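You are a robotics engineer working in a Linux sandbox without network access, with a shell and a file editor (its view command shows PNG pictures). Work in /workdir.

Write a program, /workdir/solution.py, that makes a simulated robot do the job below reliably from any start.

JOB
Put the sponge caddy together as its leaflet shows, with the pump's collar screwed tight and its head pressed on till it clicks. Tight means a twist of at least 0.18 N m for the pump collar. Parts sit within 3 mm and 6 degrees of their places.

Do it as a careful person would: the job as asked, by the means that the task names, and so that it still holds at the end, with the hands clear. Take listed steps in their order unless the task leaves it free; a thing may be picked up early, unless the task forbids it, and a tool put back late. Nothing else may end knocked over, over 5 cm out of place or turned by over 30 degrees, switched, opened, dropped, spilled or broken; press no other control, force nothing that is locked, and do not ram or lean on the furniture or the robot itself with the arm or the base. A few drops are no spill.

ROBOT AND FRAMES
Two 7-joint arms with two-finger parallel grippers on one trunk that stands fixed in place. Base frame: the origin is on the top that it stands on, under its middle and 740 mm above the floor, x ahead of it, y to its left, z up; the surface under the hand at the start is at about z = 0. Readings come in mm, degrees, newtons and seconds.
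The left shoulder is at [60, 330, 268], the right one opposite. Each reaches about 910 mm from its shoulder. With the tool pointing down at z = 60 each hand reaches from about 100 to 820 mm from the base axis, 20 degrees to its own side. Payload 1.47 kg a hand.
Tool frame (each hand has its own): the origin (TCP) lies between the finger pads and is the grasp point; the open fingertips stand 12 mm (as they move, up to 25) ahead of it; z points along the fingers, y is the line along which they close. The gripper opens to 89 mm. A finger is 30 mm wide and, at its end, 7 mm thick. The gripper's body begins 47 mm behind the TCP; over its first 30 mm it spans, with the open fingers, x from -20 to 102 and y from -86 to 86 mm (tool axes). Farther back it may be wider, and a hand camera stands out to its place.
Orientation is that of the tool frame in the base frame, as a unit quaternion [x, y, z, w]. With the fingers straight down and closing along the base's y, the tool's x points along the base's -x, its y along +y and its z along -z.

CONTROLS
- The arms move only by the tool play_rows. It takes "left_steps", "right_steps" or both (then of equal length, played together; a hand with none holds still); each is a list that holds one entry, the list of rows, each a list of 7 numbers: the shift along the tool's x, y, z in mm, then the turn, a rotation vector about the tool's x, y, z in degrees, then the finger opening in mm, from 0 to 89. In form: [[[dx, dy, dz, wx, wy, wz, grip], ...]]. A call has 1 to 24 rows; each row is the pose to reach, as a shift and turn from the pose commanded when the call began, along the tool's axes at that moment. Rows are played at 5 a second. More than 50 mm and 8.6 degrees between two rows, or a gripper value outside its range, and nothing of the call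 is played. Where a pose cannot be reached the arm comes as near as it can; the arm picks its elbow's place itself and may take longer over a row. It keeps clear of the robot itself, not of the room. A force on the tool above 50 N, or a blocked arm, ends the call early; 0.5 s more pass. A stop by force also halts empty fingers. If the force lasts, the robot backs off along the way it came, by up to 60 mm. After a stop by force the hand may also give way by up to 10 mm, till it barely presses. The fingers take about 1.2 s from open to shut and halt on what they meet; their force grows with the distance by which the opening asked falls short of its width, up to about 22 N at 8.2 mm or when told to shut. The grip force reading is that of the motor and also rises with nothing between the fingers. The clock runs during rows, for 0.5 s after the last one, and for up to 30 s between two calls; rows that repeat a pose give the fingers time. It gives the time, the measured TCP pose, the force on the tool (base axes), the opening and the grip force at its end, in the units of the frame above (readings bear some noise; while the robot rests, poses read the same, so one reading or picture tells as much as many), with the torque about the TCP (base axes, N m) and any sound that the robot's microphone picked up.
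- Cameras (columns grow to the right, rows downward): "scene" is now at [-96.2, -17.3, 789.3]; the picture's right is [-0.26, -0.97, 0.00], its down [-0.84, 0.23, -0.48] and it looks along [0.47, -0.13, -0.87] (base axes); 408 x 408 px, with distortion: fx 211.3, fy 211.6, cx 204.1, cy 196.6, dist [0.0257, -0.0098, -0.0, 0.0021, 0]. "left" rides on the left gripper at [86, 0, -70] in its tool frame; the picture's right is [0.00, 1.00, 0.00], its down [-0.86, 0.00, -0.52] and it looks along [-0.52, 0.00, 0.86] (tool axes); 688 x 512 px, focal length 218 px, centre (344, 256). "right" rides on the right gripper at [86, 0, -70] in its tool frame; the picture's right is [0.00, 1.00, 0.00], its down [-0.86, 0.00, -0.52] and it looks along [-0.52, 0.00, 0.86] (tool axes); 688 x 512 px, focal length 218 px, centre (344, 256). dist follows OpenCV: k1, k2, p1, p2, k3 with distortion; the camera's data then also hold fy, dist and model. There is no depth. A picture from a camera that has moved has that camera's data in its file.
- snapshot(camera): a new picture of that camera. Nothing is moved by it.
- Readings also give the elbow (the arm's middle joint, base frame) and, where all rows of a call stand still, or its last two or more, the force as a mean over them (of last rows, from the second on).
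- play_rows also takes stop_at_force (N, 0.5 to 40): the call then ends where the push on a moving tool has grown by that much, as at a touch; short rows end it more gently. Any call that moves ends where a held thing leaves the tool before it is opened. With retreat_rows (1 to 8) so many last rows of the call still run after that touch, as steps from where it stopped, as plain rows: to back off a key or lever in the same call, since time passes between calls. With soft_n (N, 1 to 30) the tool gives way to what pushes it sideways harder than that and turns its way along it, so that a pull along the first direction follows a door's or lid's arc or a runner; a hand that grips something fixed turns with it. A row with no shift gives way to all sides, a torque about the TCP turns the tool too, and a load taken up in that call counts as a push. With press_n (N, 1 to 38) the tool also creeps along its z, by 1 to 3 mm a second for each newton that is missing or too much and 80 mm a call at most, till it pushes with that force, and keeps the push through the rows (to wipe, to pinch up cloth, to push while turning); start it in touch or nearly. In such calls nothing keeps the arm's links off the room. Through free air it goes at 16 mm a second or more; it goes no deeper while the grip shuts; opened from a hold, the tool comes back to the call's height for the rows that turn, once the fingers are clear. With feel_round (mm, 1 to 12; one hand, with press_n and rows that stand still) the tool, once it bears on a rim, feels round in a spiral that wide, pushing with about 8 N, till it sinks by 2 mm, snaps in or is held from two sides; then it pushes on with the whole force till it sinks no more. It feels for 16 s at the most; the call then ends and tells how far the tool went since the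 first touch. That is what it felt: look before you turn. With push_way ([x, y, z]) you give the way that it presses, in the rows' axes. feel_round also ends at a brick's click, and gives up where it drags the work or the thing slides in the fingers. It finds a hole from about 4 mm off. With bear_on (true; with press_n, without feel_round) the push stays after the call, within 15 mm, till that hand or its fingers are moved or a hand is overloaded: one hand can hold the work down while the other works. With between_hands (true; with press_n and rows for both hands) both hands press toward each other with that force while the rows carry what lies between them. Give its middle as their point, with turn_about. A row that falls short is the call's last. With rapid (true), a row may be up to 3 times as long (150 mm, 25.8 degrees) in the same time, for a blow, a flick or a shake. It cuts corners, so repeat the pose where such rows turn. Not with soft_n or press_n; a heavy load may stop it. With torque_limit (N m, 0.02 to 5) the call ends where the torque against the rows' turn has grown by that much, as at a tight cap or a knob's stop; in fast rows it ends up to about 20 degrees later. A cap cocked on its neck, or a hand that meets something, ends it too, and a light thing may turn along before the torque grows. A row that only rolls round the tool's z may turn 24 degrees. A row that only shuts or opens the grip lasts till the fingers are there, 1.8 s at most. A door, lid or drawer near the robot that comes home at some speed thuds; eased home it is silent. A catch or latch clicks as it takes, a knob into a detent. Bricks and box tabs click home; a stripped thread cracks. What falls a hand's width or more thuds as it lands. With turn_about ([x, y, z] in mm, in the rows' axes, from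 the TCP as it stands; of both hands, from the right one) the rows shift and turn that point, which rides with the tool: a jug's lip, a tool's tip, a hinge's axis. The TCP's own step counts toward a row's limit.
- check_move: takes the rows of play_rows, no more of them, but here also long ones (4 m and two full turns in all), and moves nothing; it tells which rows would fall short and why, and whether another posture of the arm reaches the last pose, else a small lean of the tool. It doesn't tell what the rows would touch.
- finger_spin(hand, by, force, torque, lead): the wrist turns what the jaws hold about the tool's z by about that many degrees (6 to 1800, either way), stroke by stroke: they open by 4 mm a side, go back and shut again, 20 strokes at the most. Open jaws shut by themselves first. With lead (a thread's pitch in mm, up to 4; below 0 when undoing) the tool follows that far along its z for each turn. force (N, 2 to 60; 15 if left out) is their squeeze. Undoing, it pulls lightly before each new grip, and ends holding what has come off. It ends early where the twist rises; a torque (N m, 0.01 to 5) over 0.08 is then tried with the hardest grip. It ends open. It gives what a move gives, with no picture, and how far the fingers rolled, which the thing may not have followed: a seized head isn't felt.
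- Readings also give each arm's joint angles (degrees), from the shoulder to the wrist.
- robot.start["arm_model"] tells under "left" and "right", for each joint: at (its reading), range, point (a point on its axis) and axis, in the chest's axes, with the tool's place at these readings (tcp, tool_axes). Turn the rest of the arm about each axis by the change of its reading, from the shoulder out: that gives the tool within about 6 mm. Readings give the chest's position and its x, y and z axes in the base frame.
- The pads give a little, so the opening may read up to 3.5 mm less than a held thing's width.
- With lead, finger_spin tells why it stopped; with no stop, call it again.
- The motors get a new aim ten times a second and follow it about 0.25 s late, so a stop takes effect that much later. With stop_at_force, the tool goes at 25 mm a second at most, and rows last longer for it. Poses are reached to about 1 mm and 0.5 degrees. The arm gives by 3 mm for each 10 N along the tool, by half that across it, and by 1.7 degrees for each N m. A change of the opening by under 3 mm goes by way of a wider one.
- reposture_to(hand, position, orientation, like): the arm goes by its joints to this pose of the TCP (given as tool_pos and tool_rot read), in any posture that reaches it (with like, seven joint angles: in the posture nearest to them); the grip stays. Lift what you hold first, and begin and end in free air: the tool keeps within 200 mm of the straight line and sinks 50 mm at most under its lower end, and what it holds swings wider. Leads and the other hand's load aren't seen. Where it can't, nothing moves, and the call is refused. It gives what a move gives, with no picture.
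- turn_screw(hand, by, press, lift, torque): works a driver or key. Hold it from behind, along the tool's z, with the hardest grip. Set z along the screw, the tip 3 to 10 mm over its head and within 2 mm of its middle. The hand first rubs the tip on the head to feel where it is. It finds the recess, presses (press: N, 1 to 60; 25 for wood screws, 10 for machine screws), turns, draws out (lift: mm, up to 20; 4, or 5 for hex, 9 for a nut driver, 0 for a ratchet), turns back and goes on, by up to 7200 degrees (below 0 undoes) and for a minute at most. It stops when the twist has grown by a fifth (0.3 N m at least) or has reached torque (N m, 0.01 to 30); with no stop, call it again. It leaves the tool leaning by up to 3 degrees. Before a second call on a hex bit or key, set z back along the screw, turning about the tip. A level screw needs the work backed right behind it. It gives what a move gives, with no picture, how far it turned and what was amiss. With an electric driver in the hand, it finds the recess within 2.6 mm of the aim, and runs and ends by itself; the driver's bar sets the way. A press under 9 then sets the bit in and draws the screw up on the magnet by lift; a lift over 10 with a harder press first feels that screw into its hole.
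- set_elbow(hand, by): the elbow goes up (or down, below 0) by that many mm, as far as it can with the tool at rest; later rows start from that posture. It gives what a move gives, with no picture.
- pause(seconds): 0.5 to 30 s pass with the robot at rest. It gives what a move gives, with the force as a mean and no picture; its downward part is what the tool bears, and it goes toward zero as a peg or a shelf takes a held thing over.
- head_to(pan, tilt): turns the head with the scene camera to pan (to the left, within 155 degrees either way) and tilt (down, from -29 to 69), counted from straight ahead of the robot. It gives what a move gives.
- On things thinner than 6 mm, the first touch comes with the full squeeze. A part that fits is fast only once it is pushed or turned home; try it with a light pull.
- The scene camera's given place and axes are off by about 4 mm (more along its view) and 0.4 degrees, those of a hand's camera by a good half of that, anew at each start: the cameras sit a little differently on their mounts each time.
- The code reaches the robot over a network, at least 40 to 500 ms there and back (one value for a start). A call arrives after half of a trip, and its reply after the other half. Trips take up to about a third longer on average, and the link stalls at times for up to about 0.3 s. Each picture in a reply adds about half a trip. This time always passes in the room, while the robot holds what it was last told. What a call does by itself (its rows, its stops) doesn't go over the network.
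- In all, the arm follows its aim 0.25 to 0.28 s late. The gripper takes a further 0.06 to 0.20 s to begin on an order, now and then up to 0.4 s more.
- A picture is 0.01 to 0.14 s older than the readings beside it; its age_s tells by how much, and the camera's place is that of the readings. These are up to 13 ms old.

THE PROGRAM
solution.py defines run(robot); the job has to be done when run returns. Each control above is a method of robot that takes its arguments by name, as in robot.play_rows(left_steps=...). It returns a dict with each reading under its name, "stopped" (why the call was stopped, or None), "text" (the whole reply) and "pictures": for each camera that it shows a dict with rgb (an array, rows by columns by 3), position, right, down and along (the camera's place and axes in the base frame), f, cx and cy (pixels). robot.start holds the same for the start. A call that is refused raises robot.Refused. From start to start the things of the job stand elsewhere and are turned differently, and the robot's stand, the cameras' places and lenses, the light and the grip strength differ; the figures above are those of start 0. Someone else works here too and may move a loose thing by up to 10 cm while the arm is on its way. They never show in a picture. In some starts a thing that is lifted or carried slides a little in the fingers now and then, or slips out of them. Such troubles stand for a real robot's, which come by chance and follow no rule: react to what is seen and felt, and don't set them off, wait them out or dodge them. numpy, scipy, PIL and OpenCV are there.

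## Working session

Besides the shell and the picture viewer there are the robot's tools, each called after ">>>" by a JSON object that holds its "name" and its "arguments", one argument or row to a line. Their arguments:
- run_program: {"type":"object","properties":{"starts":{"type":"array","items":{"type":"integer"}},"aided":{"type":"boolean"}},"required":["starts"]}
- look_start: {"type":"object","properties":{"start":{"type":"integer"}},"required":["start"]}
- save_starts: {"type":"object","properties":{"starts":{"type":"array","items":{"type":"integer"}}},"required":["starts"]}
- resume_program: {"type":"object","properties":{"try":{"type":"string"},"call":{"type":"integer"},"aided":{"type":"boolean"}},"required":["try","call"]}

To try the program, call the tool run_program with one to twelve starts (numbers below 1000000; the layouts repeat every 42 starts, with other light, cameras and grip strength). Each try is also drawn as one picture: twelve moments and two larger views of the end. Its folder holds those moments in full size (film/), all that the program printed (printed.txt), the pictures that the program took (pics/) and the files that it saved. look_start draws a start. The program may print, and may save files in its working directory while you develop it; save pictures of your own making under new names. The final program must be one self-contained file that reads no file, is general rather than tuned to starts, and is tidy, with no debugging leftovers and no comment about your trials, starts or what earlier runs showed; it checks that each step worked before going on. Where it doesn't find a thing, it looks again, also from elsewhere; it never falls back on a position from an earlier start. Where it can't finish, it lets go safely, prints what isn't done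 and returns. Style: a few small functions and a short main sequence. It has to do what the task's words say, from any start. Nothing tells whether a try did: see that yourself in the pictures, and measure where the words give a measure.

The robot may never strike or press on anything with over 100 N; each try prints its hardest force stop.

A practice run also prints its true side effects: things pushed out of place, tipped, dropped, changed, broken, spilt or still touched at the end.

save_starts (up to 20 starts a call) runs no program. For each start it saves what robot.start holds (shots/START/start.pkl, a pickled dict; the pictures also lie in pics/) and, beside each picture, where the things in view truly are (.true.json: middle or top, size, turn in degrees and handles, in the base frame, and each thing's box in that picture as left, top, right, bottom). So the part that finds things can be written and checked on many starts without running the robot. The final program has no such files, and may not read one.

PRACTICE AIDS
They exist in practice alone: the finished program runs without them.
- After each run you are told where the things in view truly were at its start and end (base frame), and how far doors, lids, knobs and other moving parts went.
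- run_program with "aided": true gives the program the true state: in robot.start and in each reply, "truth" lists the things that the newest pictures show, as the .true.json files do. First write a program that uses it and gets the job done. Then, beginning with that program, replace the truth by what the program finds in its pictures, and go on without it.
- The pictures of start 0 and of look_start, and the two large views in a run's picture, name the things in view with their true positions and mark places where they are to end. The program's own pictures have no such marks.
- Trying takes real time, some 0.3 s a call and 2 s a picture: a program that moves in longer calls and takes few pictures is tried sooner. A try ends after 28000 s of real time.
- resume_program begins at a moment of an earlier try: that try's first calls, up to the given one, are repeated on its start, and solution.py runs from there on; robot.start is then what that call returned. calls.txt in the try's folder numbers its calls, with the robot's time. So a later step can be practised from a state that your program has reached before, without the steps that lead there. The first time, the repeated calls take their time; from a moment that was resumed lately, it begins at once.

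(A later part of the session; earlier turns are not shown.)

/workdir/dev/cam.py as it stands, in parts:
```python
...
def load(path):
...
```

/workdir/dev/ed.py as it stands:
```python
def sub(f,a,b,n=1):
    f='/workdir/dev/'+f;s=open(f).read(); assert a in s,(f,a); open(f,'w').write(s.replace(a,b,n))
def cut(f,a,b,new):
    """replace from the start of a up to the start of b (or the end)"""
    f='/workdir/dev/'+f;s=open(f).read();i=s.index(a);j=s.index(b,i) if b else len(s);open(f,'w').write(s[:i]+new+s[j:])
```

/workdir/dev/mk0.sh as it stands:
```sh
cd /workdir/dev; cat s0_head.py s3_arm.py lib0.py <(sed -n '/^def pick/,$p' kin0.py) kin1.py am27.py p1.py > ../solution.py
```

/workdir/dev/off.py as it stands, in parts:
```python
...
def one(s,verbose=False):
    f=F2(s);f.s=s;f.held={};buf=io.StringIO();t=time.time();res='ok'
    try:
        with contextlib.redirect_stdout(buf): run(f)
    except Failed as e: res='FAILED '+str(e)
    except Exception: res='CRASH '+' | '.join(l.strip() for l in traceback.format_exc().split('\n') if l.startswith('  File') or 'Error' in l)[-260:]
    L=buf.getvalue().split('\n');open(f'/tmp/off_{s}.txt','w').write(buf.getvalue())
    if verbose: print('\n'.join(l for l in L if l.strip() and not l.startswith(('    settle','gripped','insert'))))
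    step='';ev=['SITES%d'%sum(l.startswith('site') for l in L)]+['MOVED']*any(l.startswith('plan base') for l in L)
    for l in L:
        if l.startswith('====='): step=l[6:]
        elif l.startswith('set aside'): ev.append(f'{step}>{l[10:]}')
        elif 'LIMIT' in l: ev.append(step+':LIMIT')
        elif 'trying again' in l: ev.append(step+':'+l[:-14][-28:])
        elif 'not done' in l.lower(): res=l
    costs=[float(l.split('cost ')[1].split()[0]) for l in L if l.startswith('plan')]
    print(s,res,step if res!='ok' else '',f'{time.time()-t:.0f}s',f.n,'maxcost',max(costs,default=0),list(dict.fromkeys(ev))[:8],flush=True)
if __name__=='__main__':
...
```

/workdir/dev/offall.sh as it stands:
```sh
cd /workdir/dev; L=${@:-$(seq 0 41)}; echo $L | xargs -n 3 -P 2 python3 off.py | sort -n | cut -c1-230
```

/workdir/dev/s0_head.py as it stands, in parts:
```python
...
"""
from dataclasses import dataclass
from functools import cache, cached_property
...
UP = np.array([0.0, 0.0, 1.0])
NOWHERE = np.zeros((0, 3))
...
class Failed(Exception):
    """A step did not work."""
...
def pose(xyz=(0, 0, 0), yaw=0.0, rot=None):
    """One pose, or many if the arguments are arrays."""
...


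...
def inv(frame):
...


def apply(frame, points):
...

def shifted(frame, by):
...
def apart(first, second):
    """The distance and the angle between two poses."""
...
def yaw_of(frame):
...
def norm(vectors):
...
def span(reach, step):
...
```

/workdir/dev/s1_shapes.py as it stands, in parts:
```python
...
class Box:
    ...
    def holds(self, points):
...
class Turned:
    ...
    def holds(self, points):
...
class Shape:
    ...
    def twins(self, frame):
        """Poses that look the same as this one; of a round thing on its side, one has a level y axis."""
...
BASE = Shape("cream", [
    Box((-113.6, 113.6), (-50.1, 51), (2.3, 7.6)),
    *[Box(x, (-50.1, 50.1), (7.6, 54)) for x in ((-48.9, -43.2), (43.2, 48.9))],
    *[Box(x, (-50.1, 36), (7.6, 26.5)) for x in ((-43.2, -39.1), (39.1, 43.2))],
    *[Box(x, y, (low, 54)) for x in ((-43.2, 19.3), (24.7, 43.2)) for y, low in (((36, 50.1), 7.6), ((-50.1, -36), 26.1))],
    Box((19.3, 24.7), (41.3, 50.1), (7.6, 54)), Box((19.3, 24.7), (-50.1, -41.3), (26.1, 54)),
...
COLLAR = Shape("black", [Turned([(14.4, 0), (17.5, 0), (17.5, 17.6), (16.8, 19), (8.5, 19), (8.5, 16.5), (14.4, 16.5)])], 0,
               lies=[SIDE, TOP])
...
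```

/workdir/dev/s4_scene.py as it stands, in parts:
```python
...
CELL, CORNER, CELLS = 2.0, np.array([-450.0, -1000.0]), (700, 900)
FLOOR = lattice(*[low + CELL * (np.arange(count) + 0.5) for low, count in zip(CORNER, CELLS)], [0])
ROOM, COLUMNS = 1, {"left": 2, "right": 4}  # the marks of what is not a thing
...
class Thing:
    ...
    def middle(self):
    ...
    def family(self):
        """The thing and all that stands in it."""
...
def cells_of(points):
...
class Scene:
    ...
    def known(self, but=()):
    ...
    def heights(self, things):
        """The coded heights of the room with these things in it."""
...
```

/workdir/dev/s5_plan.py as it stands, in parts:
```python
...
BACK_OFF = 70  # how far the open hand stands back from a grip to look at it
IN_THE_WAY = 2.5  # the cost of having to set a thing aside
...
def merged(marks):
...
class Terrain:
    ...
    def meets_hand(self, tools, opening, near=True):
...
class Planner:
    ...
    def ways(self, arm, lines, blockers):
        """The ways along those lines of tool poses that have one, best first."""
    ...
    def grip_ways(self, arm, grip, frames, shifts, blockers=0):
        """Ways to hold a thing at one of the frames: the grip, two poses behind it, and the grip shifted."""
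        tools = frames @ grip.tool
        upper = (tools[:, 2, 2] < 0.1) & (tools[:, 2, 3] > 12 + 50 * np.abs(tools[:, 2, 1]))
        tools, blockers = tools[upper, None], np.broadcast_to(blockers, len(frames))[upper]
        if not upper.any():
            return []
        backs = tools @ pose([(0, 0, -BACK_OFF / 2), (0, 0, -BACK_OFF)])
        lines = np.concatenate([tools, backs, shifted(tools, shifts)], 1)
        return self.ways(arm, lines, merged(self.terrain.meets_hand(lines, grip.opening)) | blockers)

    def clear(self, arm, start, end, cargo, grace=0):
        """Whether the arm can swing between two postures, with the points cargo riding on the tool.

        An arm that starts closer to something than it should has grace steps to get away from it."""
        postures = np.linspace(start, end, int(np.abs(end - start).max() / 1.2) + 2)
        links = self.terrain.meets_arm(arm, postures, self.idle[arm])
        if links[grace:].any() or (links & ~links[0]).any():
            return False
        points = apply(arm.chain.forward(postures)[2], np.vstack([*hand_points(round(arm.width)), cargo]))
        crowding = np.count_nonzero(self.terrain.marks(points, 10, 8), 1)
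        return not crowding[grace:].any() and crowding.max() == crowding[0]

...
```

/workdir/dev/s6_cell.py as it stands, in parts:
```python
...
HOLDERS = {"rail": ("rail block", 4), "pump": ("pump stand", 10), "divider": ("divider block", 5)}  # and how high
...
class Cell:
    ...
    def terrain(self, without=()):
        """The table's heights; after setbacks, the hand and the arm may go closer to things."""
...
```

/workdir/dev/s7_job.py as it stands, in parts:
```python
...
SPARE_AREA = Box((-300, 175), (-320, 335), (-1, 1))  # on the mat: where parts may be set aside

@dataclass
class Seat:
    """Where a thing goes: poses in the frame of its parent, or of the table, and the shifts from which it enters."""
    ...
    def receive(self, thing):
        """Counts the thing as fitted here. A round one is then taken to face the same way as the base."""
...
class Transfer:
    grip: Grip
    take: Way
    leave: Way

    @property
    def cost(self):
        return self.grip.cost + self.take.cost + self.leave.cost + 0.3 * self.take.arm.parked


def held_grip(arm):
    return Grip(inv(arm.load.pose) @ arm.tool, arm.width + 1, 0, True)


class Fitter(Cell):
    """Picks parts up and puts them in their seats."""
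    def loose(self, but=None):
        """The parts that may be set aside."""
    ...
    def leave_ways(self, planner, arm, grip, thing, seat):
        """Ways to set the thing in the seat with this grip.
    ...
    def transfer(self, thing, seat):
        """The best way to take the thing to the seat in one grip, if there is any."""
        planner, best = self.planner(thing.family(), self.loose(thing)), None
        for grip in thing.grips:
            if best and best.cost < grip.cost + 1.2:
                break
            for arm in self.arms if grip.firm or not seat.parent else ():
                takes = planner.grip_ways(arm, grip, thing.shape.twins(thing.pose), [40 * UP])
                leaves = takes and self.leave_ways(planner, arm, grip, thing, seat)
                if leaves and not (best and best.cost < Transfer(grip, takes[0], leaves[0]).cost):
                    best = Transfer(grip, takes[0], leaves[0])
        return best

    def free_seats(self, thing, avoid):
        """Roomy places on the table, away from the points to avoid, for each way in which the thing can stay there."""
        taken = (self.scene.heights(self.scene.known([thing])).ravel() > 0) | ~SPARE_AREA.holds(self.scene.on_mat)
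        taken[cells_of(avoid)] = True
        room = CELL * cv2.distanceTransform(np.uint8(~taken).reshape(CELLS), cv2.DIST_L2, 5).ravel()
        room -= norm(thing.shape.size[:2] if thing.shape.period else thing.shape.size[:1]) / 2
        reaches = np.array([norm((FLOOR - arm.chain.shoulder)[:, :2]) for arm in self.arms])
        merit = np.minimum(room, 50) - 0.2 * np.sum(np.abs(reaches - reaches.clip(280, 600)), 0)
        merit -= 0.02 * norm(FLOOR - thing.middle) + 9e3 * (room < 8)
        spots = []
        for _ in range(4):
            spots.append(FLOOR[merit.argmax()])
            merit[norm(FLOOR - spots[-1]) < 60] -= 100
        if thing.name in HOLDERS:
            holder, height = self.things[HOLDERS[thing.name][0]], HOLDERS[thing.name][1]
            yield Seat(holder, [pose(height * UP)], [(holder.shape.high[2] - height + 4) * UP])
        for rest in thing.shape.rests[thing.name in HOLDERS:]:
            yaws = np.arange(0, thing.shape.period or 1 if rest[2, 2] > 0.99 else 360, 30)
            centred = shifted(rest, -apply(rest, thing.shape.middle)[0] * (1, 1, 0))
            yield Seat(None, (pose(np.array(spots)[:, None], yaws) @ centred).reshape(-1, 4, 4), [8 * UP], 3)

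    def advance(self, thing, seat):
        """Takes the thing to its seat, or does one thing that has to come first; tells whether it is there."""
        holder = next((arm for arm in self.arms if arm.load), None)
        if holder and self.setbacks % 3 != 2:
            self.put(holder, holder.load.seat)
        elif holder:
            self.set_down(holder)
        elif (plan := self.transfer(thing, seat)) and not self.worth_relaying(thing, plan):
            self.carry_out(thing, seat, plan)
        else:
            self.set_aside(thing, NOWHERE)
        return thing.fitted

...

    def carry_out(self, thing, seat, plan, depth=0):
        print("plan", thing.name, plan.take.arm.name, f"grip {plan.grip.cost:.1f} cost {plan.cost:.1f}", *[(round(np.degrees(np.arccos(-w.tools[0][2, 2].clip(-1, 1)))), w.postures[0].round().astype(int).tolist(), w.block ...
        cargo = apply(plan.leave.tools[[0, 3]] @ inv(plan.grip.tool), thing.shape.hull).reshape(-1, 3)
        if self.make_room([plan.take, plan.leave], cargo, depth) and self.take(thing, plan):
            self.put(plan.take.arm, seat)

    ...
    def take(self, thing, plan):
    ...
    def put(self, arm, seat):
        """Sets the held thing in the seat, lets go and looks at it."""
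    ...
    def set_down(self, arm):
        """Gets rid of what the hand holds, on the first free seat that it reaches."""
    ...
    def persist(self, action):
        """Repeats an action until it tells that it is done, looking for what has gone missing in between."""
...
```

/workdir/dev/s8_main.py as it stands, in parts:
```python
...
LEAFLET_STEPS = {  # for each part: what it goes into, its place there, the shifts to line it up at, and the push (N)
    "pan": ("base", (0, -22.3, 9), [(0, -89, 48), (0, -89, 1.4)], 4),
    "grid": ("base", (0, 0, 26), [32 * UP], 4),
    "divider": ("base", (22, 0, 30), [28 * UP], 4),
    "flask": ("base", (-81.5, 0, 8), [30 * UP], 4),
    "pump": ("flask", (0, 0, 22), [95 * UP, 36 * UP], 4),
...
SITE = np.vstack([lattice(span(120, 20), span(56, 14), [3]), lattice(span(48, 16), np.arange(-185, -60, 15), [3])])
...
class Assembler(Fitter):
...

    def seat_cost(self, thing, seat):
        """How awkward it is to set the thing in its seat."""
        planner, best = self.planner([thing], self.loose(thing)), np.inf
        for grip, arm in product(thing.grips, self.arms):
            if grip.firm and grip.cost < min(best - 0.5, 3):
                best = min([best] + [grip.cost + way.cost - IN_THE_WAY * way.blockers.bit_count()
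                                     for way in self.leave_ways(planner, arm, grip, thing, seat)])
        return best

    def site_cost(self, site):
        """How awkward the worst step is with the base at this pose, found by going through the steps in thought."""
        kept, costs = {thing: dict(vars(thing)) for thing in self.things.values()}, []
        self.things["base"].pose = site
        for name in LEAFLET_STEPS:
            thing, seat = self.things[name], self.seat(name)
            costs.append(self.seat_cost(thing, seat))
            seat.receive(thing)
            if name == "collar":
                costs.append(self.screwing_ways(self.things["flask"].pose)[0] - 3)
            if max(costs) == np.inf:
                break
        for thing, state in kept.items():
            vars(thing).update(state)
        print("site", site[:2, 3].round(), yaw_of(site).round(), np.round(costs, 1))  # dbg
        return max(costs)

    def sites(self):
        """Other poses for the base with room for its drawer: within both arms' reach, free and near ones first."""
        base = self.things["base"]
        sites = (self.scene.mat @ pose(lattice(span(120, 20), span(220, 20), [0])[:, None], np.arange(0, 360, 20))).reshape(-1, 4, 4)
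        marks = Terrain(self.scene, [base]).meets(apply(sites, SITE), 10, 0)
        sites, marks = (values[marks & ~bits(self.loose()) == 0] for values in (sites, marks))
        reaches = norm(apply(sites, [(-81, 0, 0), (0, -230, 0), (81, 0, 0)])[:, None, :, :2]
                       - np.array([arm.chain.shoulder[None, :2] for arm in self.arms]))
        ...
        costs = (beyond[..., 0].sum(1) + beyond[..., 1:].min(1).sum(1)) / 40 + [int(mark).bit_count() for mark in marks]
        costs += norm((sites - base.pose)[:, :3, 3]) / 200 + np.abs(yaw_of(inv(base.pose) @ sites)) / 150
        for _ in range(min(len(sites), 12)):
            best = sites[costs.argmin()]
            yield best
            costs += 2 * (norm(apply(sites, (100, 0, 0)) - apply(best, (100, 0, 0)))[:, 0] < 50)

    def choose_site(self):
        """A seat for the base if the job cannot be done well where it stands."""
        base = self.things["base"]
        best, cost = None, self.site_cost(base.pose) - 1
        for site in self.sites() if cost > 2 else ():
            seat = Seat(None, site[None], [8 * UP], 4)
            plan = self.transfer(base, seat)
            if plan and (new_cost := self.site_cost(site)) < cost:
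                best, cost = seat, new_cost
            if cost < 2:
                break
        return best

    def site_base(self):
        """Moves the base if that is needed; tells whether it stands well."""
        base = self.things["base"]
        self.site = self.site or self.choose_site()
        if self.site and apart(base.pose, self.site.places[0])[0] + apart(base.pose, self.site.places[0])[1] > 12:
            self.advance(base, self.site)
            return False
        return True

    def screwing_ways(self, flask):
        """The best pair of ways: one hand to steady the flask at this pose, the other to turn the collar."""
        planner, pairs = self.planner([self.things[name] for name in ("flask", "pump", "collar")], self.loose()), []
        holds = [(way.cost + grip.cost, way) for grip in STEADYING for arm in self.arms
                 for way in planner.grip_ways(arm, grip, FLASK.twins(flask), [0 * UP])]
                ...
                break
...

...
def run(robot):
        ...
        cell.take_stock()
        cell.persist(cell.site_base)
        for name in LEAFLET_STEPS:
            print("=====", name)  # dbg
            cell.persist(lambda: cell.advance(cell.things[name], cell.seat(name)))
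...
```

View /workdir/dev/a.png

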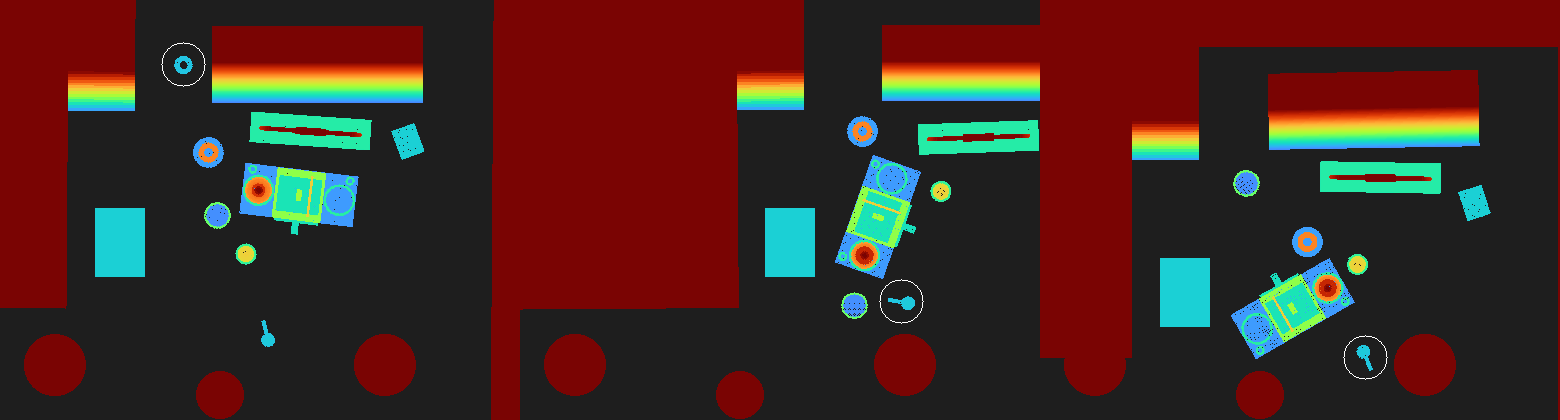

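```bash
cd /workdir/dev; python - <<'EOF'
from ed import *
sub('s0_head.py','from dataclasses import dataclass','from dataclasses import dataclass, replace')
cut('s5_plan.py','''        tools = frames @ grip.tool
''','    def clear(','''        tools = (frames @ grip.tool)[:, None]
        backs = tools @ pose([(0, 0, -BACK_OFF / 2), (0, 0, -BACK_OFF)])
        lines = np.concatenate([tools, backs, shifted(tools, shifts)], 1)
        upper = (tools[:, 0, 2, 2] < 0.1) & (tools[:, 0, 2, 3] > 12 + 50 * np.abs(tools[:, 0, 2, 1]))
        if not upper.any():
            return []
        met = np.full(len(frames), ROOM)
        met[upper] = merged(self.terrain.meets_hand(lines[upper], grip.opening))
        return self.ways(arm, lines, met | blockers)

''')
cut('s7_job.py','    def advance(','    def carry_out(','''    def fitting_grips(self, thing, seat):
        """The best few arms and grips to set the thing in its seat with, each after its cost."""
        planner, found = self.planner(thing.family(), self.loose(thing)), []
        for grip, arm in product(thing.grips, self.arms):
            if grip.firm and grip.cost < min([9] + [cost for cost, *_ in found]) + 0.6:
                found += [(grip.cost + way.cost - IN_THE_WAY * way.blockers.bit_count(), arm, grip)
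                          for way in self.leave_ways(planner, arm, grip, thing, seat)[:1]]
        return sorted(found, key=lambda entry: entry[0])[:8]

    def relay(self, thing, goal):
        """A free seat from which the thing is easily taken on to the goal, and the best way to get it there."""
        planner, onward = self.planner(thing.family(), self.loose(thing)), self.fitting_grips(thing, goal)
        for seat in self.free_seats(thing, NOWHERE):
            frames, costs = seat.frames(thing.shape), np.full(len(seat.places), np.inf)
            for cost, arm, grip in onward:
                for way in planner.grip_ways(arm, grip, frames, [40 * UP]):
                    np.minimum.at(costs, way.choice * len(costs) // len(frames), cost + way.cost)
            for slack in (0.8, 2, 5) if np.isfinite(costs.min()) else ():
                stage = replace(seat, places=np.array(seat.places)[costs < costs.min() + slack])
                if plan := self.transfer(thing, stage):
                    return plan
        return None

    def advance(self, thing, seat):
        """Takes the thing to its seat, or does one thing that has to come first; tells whether it is there."""
        holder = next((arm for arm in self.arms if arm.load), None)
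        if holder and self.setbacks % 3 != 2:
            self.put(holder, holder.load.seat)
        elif holder:
            self.set_down(holder)
        elif plan := self.best_plan(thing, seat):
            self.carry_out(thing, plan)
        else:
            self.set_aside(thing, thing.middle[None])
            raise Failed(f"the {thing.name} could not be taken to its seat from where it lay")
        return thing.fitted

    def best_plan(self, thing, seat):
        """The way straight to the seat, unless the thing is better set down in the open first and gripped anew."""
        plan = self.transfer(thing, seat)
        if plan and (plan.awkwardness < 3.5 or thing.moves or thing.name in HOLDERS or thing.shape is BASE):
            return plan
        relay = self.relay(thing, seat)
        return relay if relay and (not plan or relay.awkwardness < plan.awkwardness - 1) else plan

    def set_aside(self, thing, avoid, depth=0):
        print("set aside", thing.name)  # dbg
        for seat in self.free_seats(thing, avoid):
            if plan := self.transfer(thing, seat):
                return self.carry_out(thing, plan, depth)
        raise Failed(f"no hand can get hold of the {thing.name}")

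''')
sub('s7_job.py','def carry_out(self, thing, seat, plan, depth=0):','def carry_out(self, thing, plan, depth=0):')
sub('s7_job.py','self.put(plan.take.arm, seat)','self.put(plan.take.arm, plan.seat)')
sub('s7_job.py','print("plan", thing.name,','print("plan", thing.name, "" if plan.seat.parent else "table",')
sub('s7_job.py','''    leave: Way

''','''    leave: Way
    seat: Seat

''')
sub('s7_job.py','''0.3 * self.take.arm.parked
''','''0.3 * self.take.arm.parked

    @property
    def awkwardness(self):
        """The cost, not counting what has to be cleared away from the seat."""
        return self.cost - IN_THE_WAY * self.leave.blockers.bit_count()
''')
sub('s7_job.py','''                if leaves and not (best and best.cost < Transfer(grip, takes[0], leaves[0]).cost):
                    best = Transfer(grip, takes[0], leaves[0])
''','''                plan = leaves and Transfer(grip, takes[0], leaves[0], seat)
                best = plan if plan and (not best or plan.cost < best.cost) else best
''')
sub('s7_job.py','for _ in range(4):\n            spots','for _ in range(6):\n            spots')
cut('s8_main.py','    def seat_cost(','    def sites(','''    def seat_cost(self, thing, seat):
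        """How awkward the step is that sets the thing in its seat."""
        if thing.name in HOLDERS and not self.transfer(thing, seat):
            return np.inf
        screwing = self.screwing_ways(self.things["flask"].pose)[0] - 3 if thing.shape is COLLAR else 0
        return max(screwing, min([np.inf] + [cost for cost, *_ in self.fitting_grips(thing, seat)]))

    def reach_cost(self, thing, _):
        """Without end if no hand can get at the thing."""
        planner, frames = self.planner([thing], self.loose(thing)), thing.shape.twins(thing.pose)
        return 0 if any(planner.grip_ways(arm, grip, frames, [40 * UP]) for grip in thing.grips for arm in self.arms) else np.inf

    def rehearse(self, site, judge):
        """Goes through the steps in thought with the base at this pose; gives the worst one's cost and part."""
        kept, costs = {thing: dict(vars(thing)) for thing in self.things.values()}, {}
        self.things["base"].pose = site
        for name in LEAFLET_STEPS:
            thing, seat = self.things[name], self.seat(name)
            costs[thing] = judge(thing, seat)
            seat.receive(thing)
            if costs[thing] == np.inf:
                break
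        for thing, state in kept.items():
            vars(thing).update(state)
        print("site", site[:2, 3].round(), yaw_of(site).round(), np.round(list(costs.values()), 1))  # dbg
        return max(costs.values()), max(costs, key=costs.get)

''')
sub('s8_main.py','self.site_cost(base.pose) - 1','self.rehearse(base.pose, self.seat_cost)[0] - 1')
sub('s8_main.py','(new_cost := self.site_cost(site)) < cost','(new_cost := self.rehearse(site, self.seat_cost)[0]) < cost')
sub('s8_main.py','''    def screwing_ways(''','''    def free_parts(self):
        """Sets aside a part that the growing caddy would put out of reach; tells whether there was none."""
        base = self.things["base"]
        cost, thing = self.rehearse(base.pose, self.reach_cost)
        if cost and thing in self.loose() and thing.moves < 3:
            self.set_aside(thing, apply(base.pose, SITE * (1.3, 1.3, 1)))
            return False
        return True

    def screwing_ways(''')
sub('s8_main.py','''        cell.persist(cell.site_base)
''','''        cell.persist(cell.site_base)
        cell.persist(cell.free_parts)
''')
sub('off.py',"elif l.startswith('set aside'): ev.append(f'{step}>{l[10:]}')","elif l.startswith('plan') and ' table ' in l and 'base' not in l: ev.append(f'{step}>{l.split()[1]}')")
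sub('off.py',"list(dict.fromkeys(ev))[:8]","' '.join(ev[:12])")
EOF
timeout 570 bash offall.sh 6 10 13 17 27 33 36 37 40 12 29 41
```

```text
6 ok  23s 352 maxcost 2.4 SITES2 pan>pan
10 NOT DONE the pan could not be taken to its seat from where it lay pan 51s 248 maxcost 4.2 SITES3 MOVED pan>pan pan:o its seat from where it lay pan>pan pan:o its seat from where it lay pan>pan pan:o its seat from where it lay p
12 ok  38s 400 maxcost 5.0 SITES3 :d can get hold of the collar pan>pan pan>pot collar:d can get hold of the collar collar>collar
13 ok  42s 380 maxcost 6.5 SITES7 MOVED pan>pan
17 NOT DONE the pan could not be taken to its seat from where it lay pan 49s 207 maxcost 3.4 SITES2 pan>pan pan:o its seat from where it lay pan>pan pan:o its seat from where it lay pan>pan pan:o its seat from where it lay pan>pan
27 ok  23s 354 maxcost 2.8 SITES2 pan>pan
29 ok  51s 495 maxcost 8.5 SITES5 MOVED >flask >pot >head >pot >head pan>pot
33 ok  26s 384 maxcost 4.1 SITES2 pan>pan pan>collar
36 ok  24s 360 maxcost 2.5 SITES2 pan>pan
37 ok  31s 367 maxcost 4.2 SITES2 pan>brush
40 NOT DONE there is no free route for the left arm head 161s 373 maxcost 16.0 SITES15 MOVED >collar : be set there with this grip >head pan>pan pan>flask head: free route for the left arm head: free route for the left arm head: f
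41 ok  26s 381 maxcost 4.5 SITES3 MOVED pan>pan
```

```bash
cd /workdir/dev; for s in 10 17; do echo "== $s"; grep '^plan\|^site' /tmp/off_$s.txt | sed -n '1,6p' | cut -c1-170; done; grep '^plan' /tmp/off_40.txt | cut -c1-170 | head -14;  grep '^plan' /tmp/off_29.txt | cut -c1-170 | head -8
cat > t23.py <<'EOF'
from off import *
ims=[]
def draw(self,thing,spots):
    H=(self.scene.heights(self.scene.known())//32/2);im=cv2.applyColorMap(np.uint8(np.clip(H*1.5+40*(H>0),0,255)),cv2.COLORMAP_TURBO);im[H==0]=30
    for p in spots:
        c=((p[:2]-CORNER)/CELL).astype(int);cv2.circle(im,(int(c[1]),int(c[0])),3,(255,255,255),1)
    return im[200:620,200:720][::-1,::-1].copy()
_r=Fitter.relay
def r(self,thing,goal):
    p=_r(self,thing,goal)
    if not p:
        st=next(self.free_seats(thing,NOWHERE));ims.append(draw(self,thing,apply(st.places,thing.shape.middle)[:,0]))
        for c,a,g in self.fitting_grips(thing,goal): print(round(c,1),a.name,g.cost,g.tool[:3,3].round(),g.tool[:3,0].round(1),g.tool[:3,2].round(1),len(self.planner(thing.family(),self.loose(thing)).grip_ways(a,g,st.frames(thing.shape),[40*UP])),file=sys.stderr)
        raise SystemExit
    return p
Fitter.relay=r
for s in sys.argv[1:]:
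    try: one(int(s))
    except SystemExit: pass
cv2.imwrite('a.png',np.hstack(ims))
EOF
python t23.py 10 17
```

```text
== 10
site [ 412. -384.] -83.0 [inf]
site [ 410. -295.] -100.0 [0.6 0.9 1.7 0.2 0.2 0.2 0.3 0.5 0.3 0.3]
plan base table left grip 1.0 cost 2.4 (30, [59, 67, 0, 52, 21, 35, -39], 0) (30, [54, 54, 0, 73, 37, 37, -73], 0)
site [ 409. -295.] -100.0 [0 0 0 0 0 0 0 0 0 0]
plan pan table right grip 2.5 cost 4.2 (15, [-73, -15, 0, 171, 16, 37, 27], 0) (15, [-55, 6, 0, 146, -9, 42, -17], 0)
plan pan table right grip 0.0 cost 1.4 (0, [-73, -9, 0, 168, 0, 21, -43], 0) (0, [-26, -6, 0, 164, 0, 21, 4], 0)
== 17
site [ 399. -235.] -90.0 [1.1 0.4 1.  0.1 0.2 0.1 0.2 0.4 0.3 0.3]
site [ 399. -235.] -90.0 [0 0 0 0 0 0 0 0 0 0]
plan pan table right grip 0.0 cost 2.8 (0, [-22, -13, 0, 171, 0, 21, -3], 0) (0, [-32, -17, 0, 176, 0, 22, -152], 0)
plan pan table right grip 0.0 cost 1.9 (0, [-32, -17, 0, 176, 0, 22, -152], 0) (0, [-21, -6, 0, 165, 0, 21, -21], 0)
plan pan table right grip 0.0 cost 2.5 (0, [-21, -6, 0, 165, 0, 21, -21], 0) (0, [-34, -17, 0, 175, 0, 22, -124], 0)
plan pan table right grip 0.0 cost 3.1 (0, [-34, -17, 0, 175, 0, 22, -124], 0) (0, [-18, -14, 0, 173, 0, 21, 12], 0)
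plan base table left grip 0.0 cost 3.0 (0, [72, 43, 0, 84, 0, 53, 76], 0) (0, [68, 6, 0, 143, 0, 31, 8], 131072)
plan collar table right grip 0.0 cost 0.5 (0, [71, 10, 0, 144, 0, 26, -79], 0) (0, [39, 15, 0, 137, 0, 28, -6], 0)
plan base table left grip 0.0 cost 0.8 (0, [72, 43, 0, 84, 0, 53, 76], 0) (0, [68, 6, 0, 143, 0, 31, 8], 0)
plan head table left grip 1.6 cost 3.9 (30, [78, 29, 0, 116, 49, 41, -120], 0) (30, [76, 32, 0, 109, 37, 53, -130], 0)
plan pan table right grip 2.0 cost 4.1 (0, [-54, -14, 0, 172, 0, 22, -139], 0) (0, [-4, -12, 0, 170, 0, 22, -64], 0)
plan pan  left grip 0.6 cost 4.3 (0, [65, 49, 0, 78, 0, 53, -55], 0) (0, [64, 8, 0, 144, 0, 29, -86], 8)
plan flask table right grip 0.0 cost 0.4 (0, [60, 4, 0, 139, 0, 37, -6], 0) (0, [36, -2, 0, 146, 0, 36, 21], 0)
plan pan  left grip 0.6 cost 1.8 (0, [65, 49, 0, 78, 0, 53, -55], 0) (0, [64, 8, 0, 144, 0, 29, -86], 0)
plan grid  right grip 0.0 cost 1.2 (0, [-35, 1, 0, 155, 0, 24, -106], 0) (0, [67, -15, 0, 165, 0, 30, 37], 0)
plan divider  right grip 0.6 cost 1.4 (0, [-17, -6, 0, 155, 0, 31, -35], 0) (0, [70, -19, 0, 161, 0, 37, 40], 0)
plan flask  left grip 0.0 cost 0.6 (0, [55, 23, 0, 112, 0, 45, 55], 0) (0, [72, 15, 0, 123, 0, 42, -3], 0)
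plan pump  left grip 0.0 cost 0.3 (0, [60, 11, 0, 121, 0, 49, 0], 0) (0, [72, 9, 0, 119, 0, 52, -3], 0)
plan collar  left grip 0.0 cost 0.3 (0, [49, 26, 0, 119, 0, 35, 34], 0) (0, [72, 10, 0, 120, 0, 50, -3], 0)
plan head  left grip 2.1 cost 13.4 (45, [163, 76, -70, 108, 31, 53, 86], 0) (45, [65, -6, 0, 142, -106, 4, 110], 0)
plan base table right grip 0.0 cost 6.3 (0, [-47, -19, 0, 170, 0, 29, -118], 0) (0, [3, -15, 0, 167, 0, 28, 22], 24)
plan flask table left grip 0.0 cost 0.5 (0, [65, 55, 0, 58, 0, 67, -7], 0) (0, [58, 38, 0, 87, 0, 55, -2], 0)
plan base table right grip 0.0 cost 4.1 (0, [-47, -19, 0, 170, 0, 29, -118], 0) (0, [3, -15, 0, 167, 0, 28, 22], 16)
plan pot table left grip 0.5 cost 1.1 (15, [70, 45, 0, 79, 1, 71, 2], 0) (15, [73, 38, 0, 93, 15, 58, 49], 0)
plan base table right grip 0.0 cost 1.6 (0, [-47, -19, 0, 170, 0, 29, -118], 0) (0, [3, -15, 0, 167, 0, 28, 22], 0)
plan head table right grip 2.7 cost 8.5 (45, [12, -9, 35, 171, -22, 58, 164], 16) (45, [-41, 23, 0, 127, -30, 70, 160], 0)
plan pot table left grip 0.5 cost 1.5 (15, [77, 26, 0, 118, 18, 24, -44], 0) (15, [71, 63, 0, 53, 2, 49, -5], 0)
plan head table right grip 2.7 cost 6.3 (45, [12, -9, 35, 171, -22, 58, 164], 0) (45, [-41, 23, 0, 127, -30, 70, 160], 0)0.6 left 0.0 [  0. -50.  27.] [-0.  1.  0.] [ 0.  0. -1.] 0
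1.0 left 0.6 [  0. -50.  32.] [-0.  1.  0.] [ 0.  0. -1.] 0
6.4 left 0.0 [  0. -50.  27.] [-0. -1. -0.] [ 0.  0. -1.] 0
6.9 left 0.6 [  0. -50.  32.] [-0. -1. -0.] [ 0.  0. -1.] 0
1.1 left 0.0 [  0. -50.  27.] [-0.  1.  0.] [ 0.  0. -1.] 0
1.6 left 0.6 [  0. -50.  32.] [-0.  1.  0.] [ 0.  0. -1.] 0
1.8 left 1.2 [  0. -50.  34.] [-0.  1.  0.] [ 0.  0. -1.] 0
6.3 left 0.0 [  0. -50.  27.] [-0. -1. -0.] [ 0.  0. -1.] 0
6.7 left 0.6 [  0. -50.  32.] [-0. -1. -0.] [ 0.  0. -1.] 0
7.3 left 1.2 [  0. -50.  34.] [-0. -1. -0.] [ 0.  0. -1.] 0
```

View /workdir/dev/a.png

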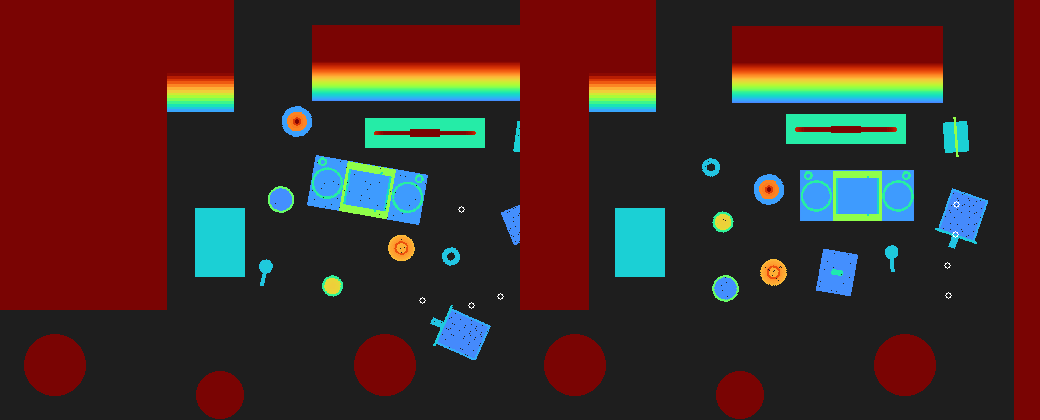

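```bash
cd /workdir/dev; python - <<'EOF'
from ed import *
cut('s7_job.py','    def free_seats(','        if thing.name in HOLDERS:\n            holder','''    def free_spots(self, thing, avoid, without, count):
        """Roomy spots on the table, within reach and away from the points to avoid, once the things without are gone."""
        taken = (self.scene.heights(self.scene.known(without)).ravel() > 0) | ~SPARE_AREA.holds(self.scene.on_mat)
        taken[cells_of(avoid)] = True
        room = CELL * cv2.distanceTransform(np.uint8(~taken).reshape(CELLS), cv2.DIST_L2, 5).ravel()
        room -= norm(thing.shape.size[:2] if thing.shape.period else thing.shape.size[:1]) / 2
        reaches = np.array([norm((FLOOR - arm.chain.shoulder)[:, :2]) for arm in self.arms])
        merit = np.minimum(room, 50) - 0.2 * np.sum(np.abs(reaches - reaches.clip(280, 600)), 0)
        merit -= 0.02 * norm(FLOOR - thing.middle) + 9e3 * (room < 8)
        for _ in range(count):
            yield FLOOR[merit.argmax()]
            merit[norm(FLOOR - FLOOR[merit.argmax()]) < 60] -= 100

    def free_seats(self, thing, avoid):
        """Places away from the points to avoid, for each way in which the thing can stay there."""
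        spots = [*self.free_spots(thing, avoid, [thing], 5), *self.free_spots(thing, avoid, [thing, *self.loose()], 3)]
''')
sub('s7_job.py','plan.awkwardness < 3.5 or thing.moves or','plan.awkwardness < 3.5 or thing.moves > 1 or')
cut('s8_main.py','    def reach_cost(','    def rehearse(','''    def reach_cost(self, thing, _):
        """How awkward it is to get at a part that still lies where it was."""
        if thing.moves or thing.name in HOLDERS:
            return 0
        planner, frames = self.planner([thing], self.loose(thing)), thing.shape.twins(thing.pose)
        costs = (grip.cost + way.cost - IN_THE_WAY * way.blockers.bit_count() for grip in thing.grips
                 for arm in self.arms for way in planner.grip_ways(arm, grip, frames, [40 * UP]))
        return next((cost for cost in costs if cost < 5), np.inf)

''')
sub('s8_main.py','''/ 200 + np.abs(yaw_of(inv(base.pose) @ sites)) / 150
        for _ in range(min(len(sites), 12)):''','''/ 400 + np.abs(yaw_of(inv(base.pose) @ sites)) / 200
        for _ in range(min(len(sites), 24)):''')
sub('s8_main.py','costs += 2 * (norm(apply(sites, (100, 0, 0)) - apply(best, (100, 0, 0)))[:, 0] < 50)','costs += 9 * (norm(apply(sites, (100, 0, 0)) - apply(best, (100, 0, 0)))[:, 0] < 60)')
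sub('s8_main.py','span(220, 20)','span(240, 20)')
cut('s8_main.py','    def choose_site(','    def screwing_ways(','''    def choose_site(self):
        """Where the base is to stand: where it is, unless the job cannot be done well there."""
        base = self.things["base"]
        best, cost = base.pose, self.rehearse(base.pose, self.seat_cost)[0] - 1
        for site in self.sites() if cost > 2 else ():
            if self.transfer(base, on_table(site[None])) and (new_cost := self.rehearse(site, self.seat_cost)[0]) < cost:
                best, cost = site, new_cost
            if cost < 2:
                break
        return best

    def prepare(self):
        """Sets aside what the caddy would put out of reach and moves the base if need be; tells whether all is ready."""
        base = self.things["base"]
        self.site = self.choose_site() if self.site is None else self.site
        if not any(arm.load for arm in self.arms):
            cost, thing = self.rehearse(self.site, self.reach_cost)
            if cost == np.inf and self.setbacks < 4:
                self.set_aside(thing, apply(self.site, SITE * (1.3, 1.3, 1)))
                return False
            if sum(apart(base.pose, self.site)) < 12:
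                return True
        self.advance(base, on_table(self.site[None]))
        return False

''')
sub('s8_main.py','''        cell.persist(cell.site_base)
        cell.persist(cell.free_parts)
''','''        cell.persist(cell.prepare)
''')
sub('s7_job.py','''@dataclass
class Transfer:''','''def on_table(places):
    return Seat(None, places, [8 * UP], 3)


@dataclass
class Transfer:''')
sub('s7_job.py','yield Seat(None, (pose(np.array(spots)[:, None], yaws) @ centred).reshape(-1, 4, 4), [8 * UP], 3)','yield on_table((pose(np.array(spots)[:, None], yaws) @ centred).reshape(-1, 4, 4))')
EOF
timeout 500 bash offall.sh 10 17 40 29 5 11
```

```text
5 ok  117s 477 maxcost 4.6 SITES16 MOVED >collar >head >pot head>head
10 ok  31s 437 maxcost 7.2 SITES4 MOVED pan>pan pan>brush pan>pan pan>flask
11 ok  95s 506 maxcost 7.2 SITES14 MOVED >head >flask pan>pan pan>flask pan>brush
17 ok  26s 382 maxcost 3.6 SITES2 pan>pan pan>flask pan>pan
29 ok  49s 441 maxcost 6.3 SITES8 MOVED >head >flask >pot
40 ok  81s 475 maxcost 4.3 SITES12 MOVED >head >collar : be set there with this grip pan>pan pan>flask
```

```bash
cd /workdir; cat dev/mk.sh; wc -l dev/s[0-9]_*.py
```

```text
cd /workdir/dev; cat s[0-9]_*.py $@ > ../solution.py
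  142 dev/s0_head.py
  261 dev/s1_shapes.py
  278 dev/s2_vision.py
  164 dev/s3_arm.py
  200 dev/s4_scene.py
  198 dev/s5_plan.py
  176 dev/s6_cell.py
  367 dev/s7_job.py
  177 dev/s8_main.py
 1963 total
```

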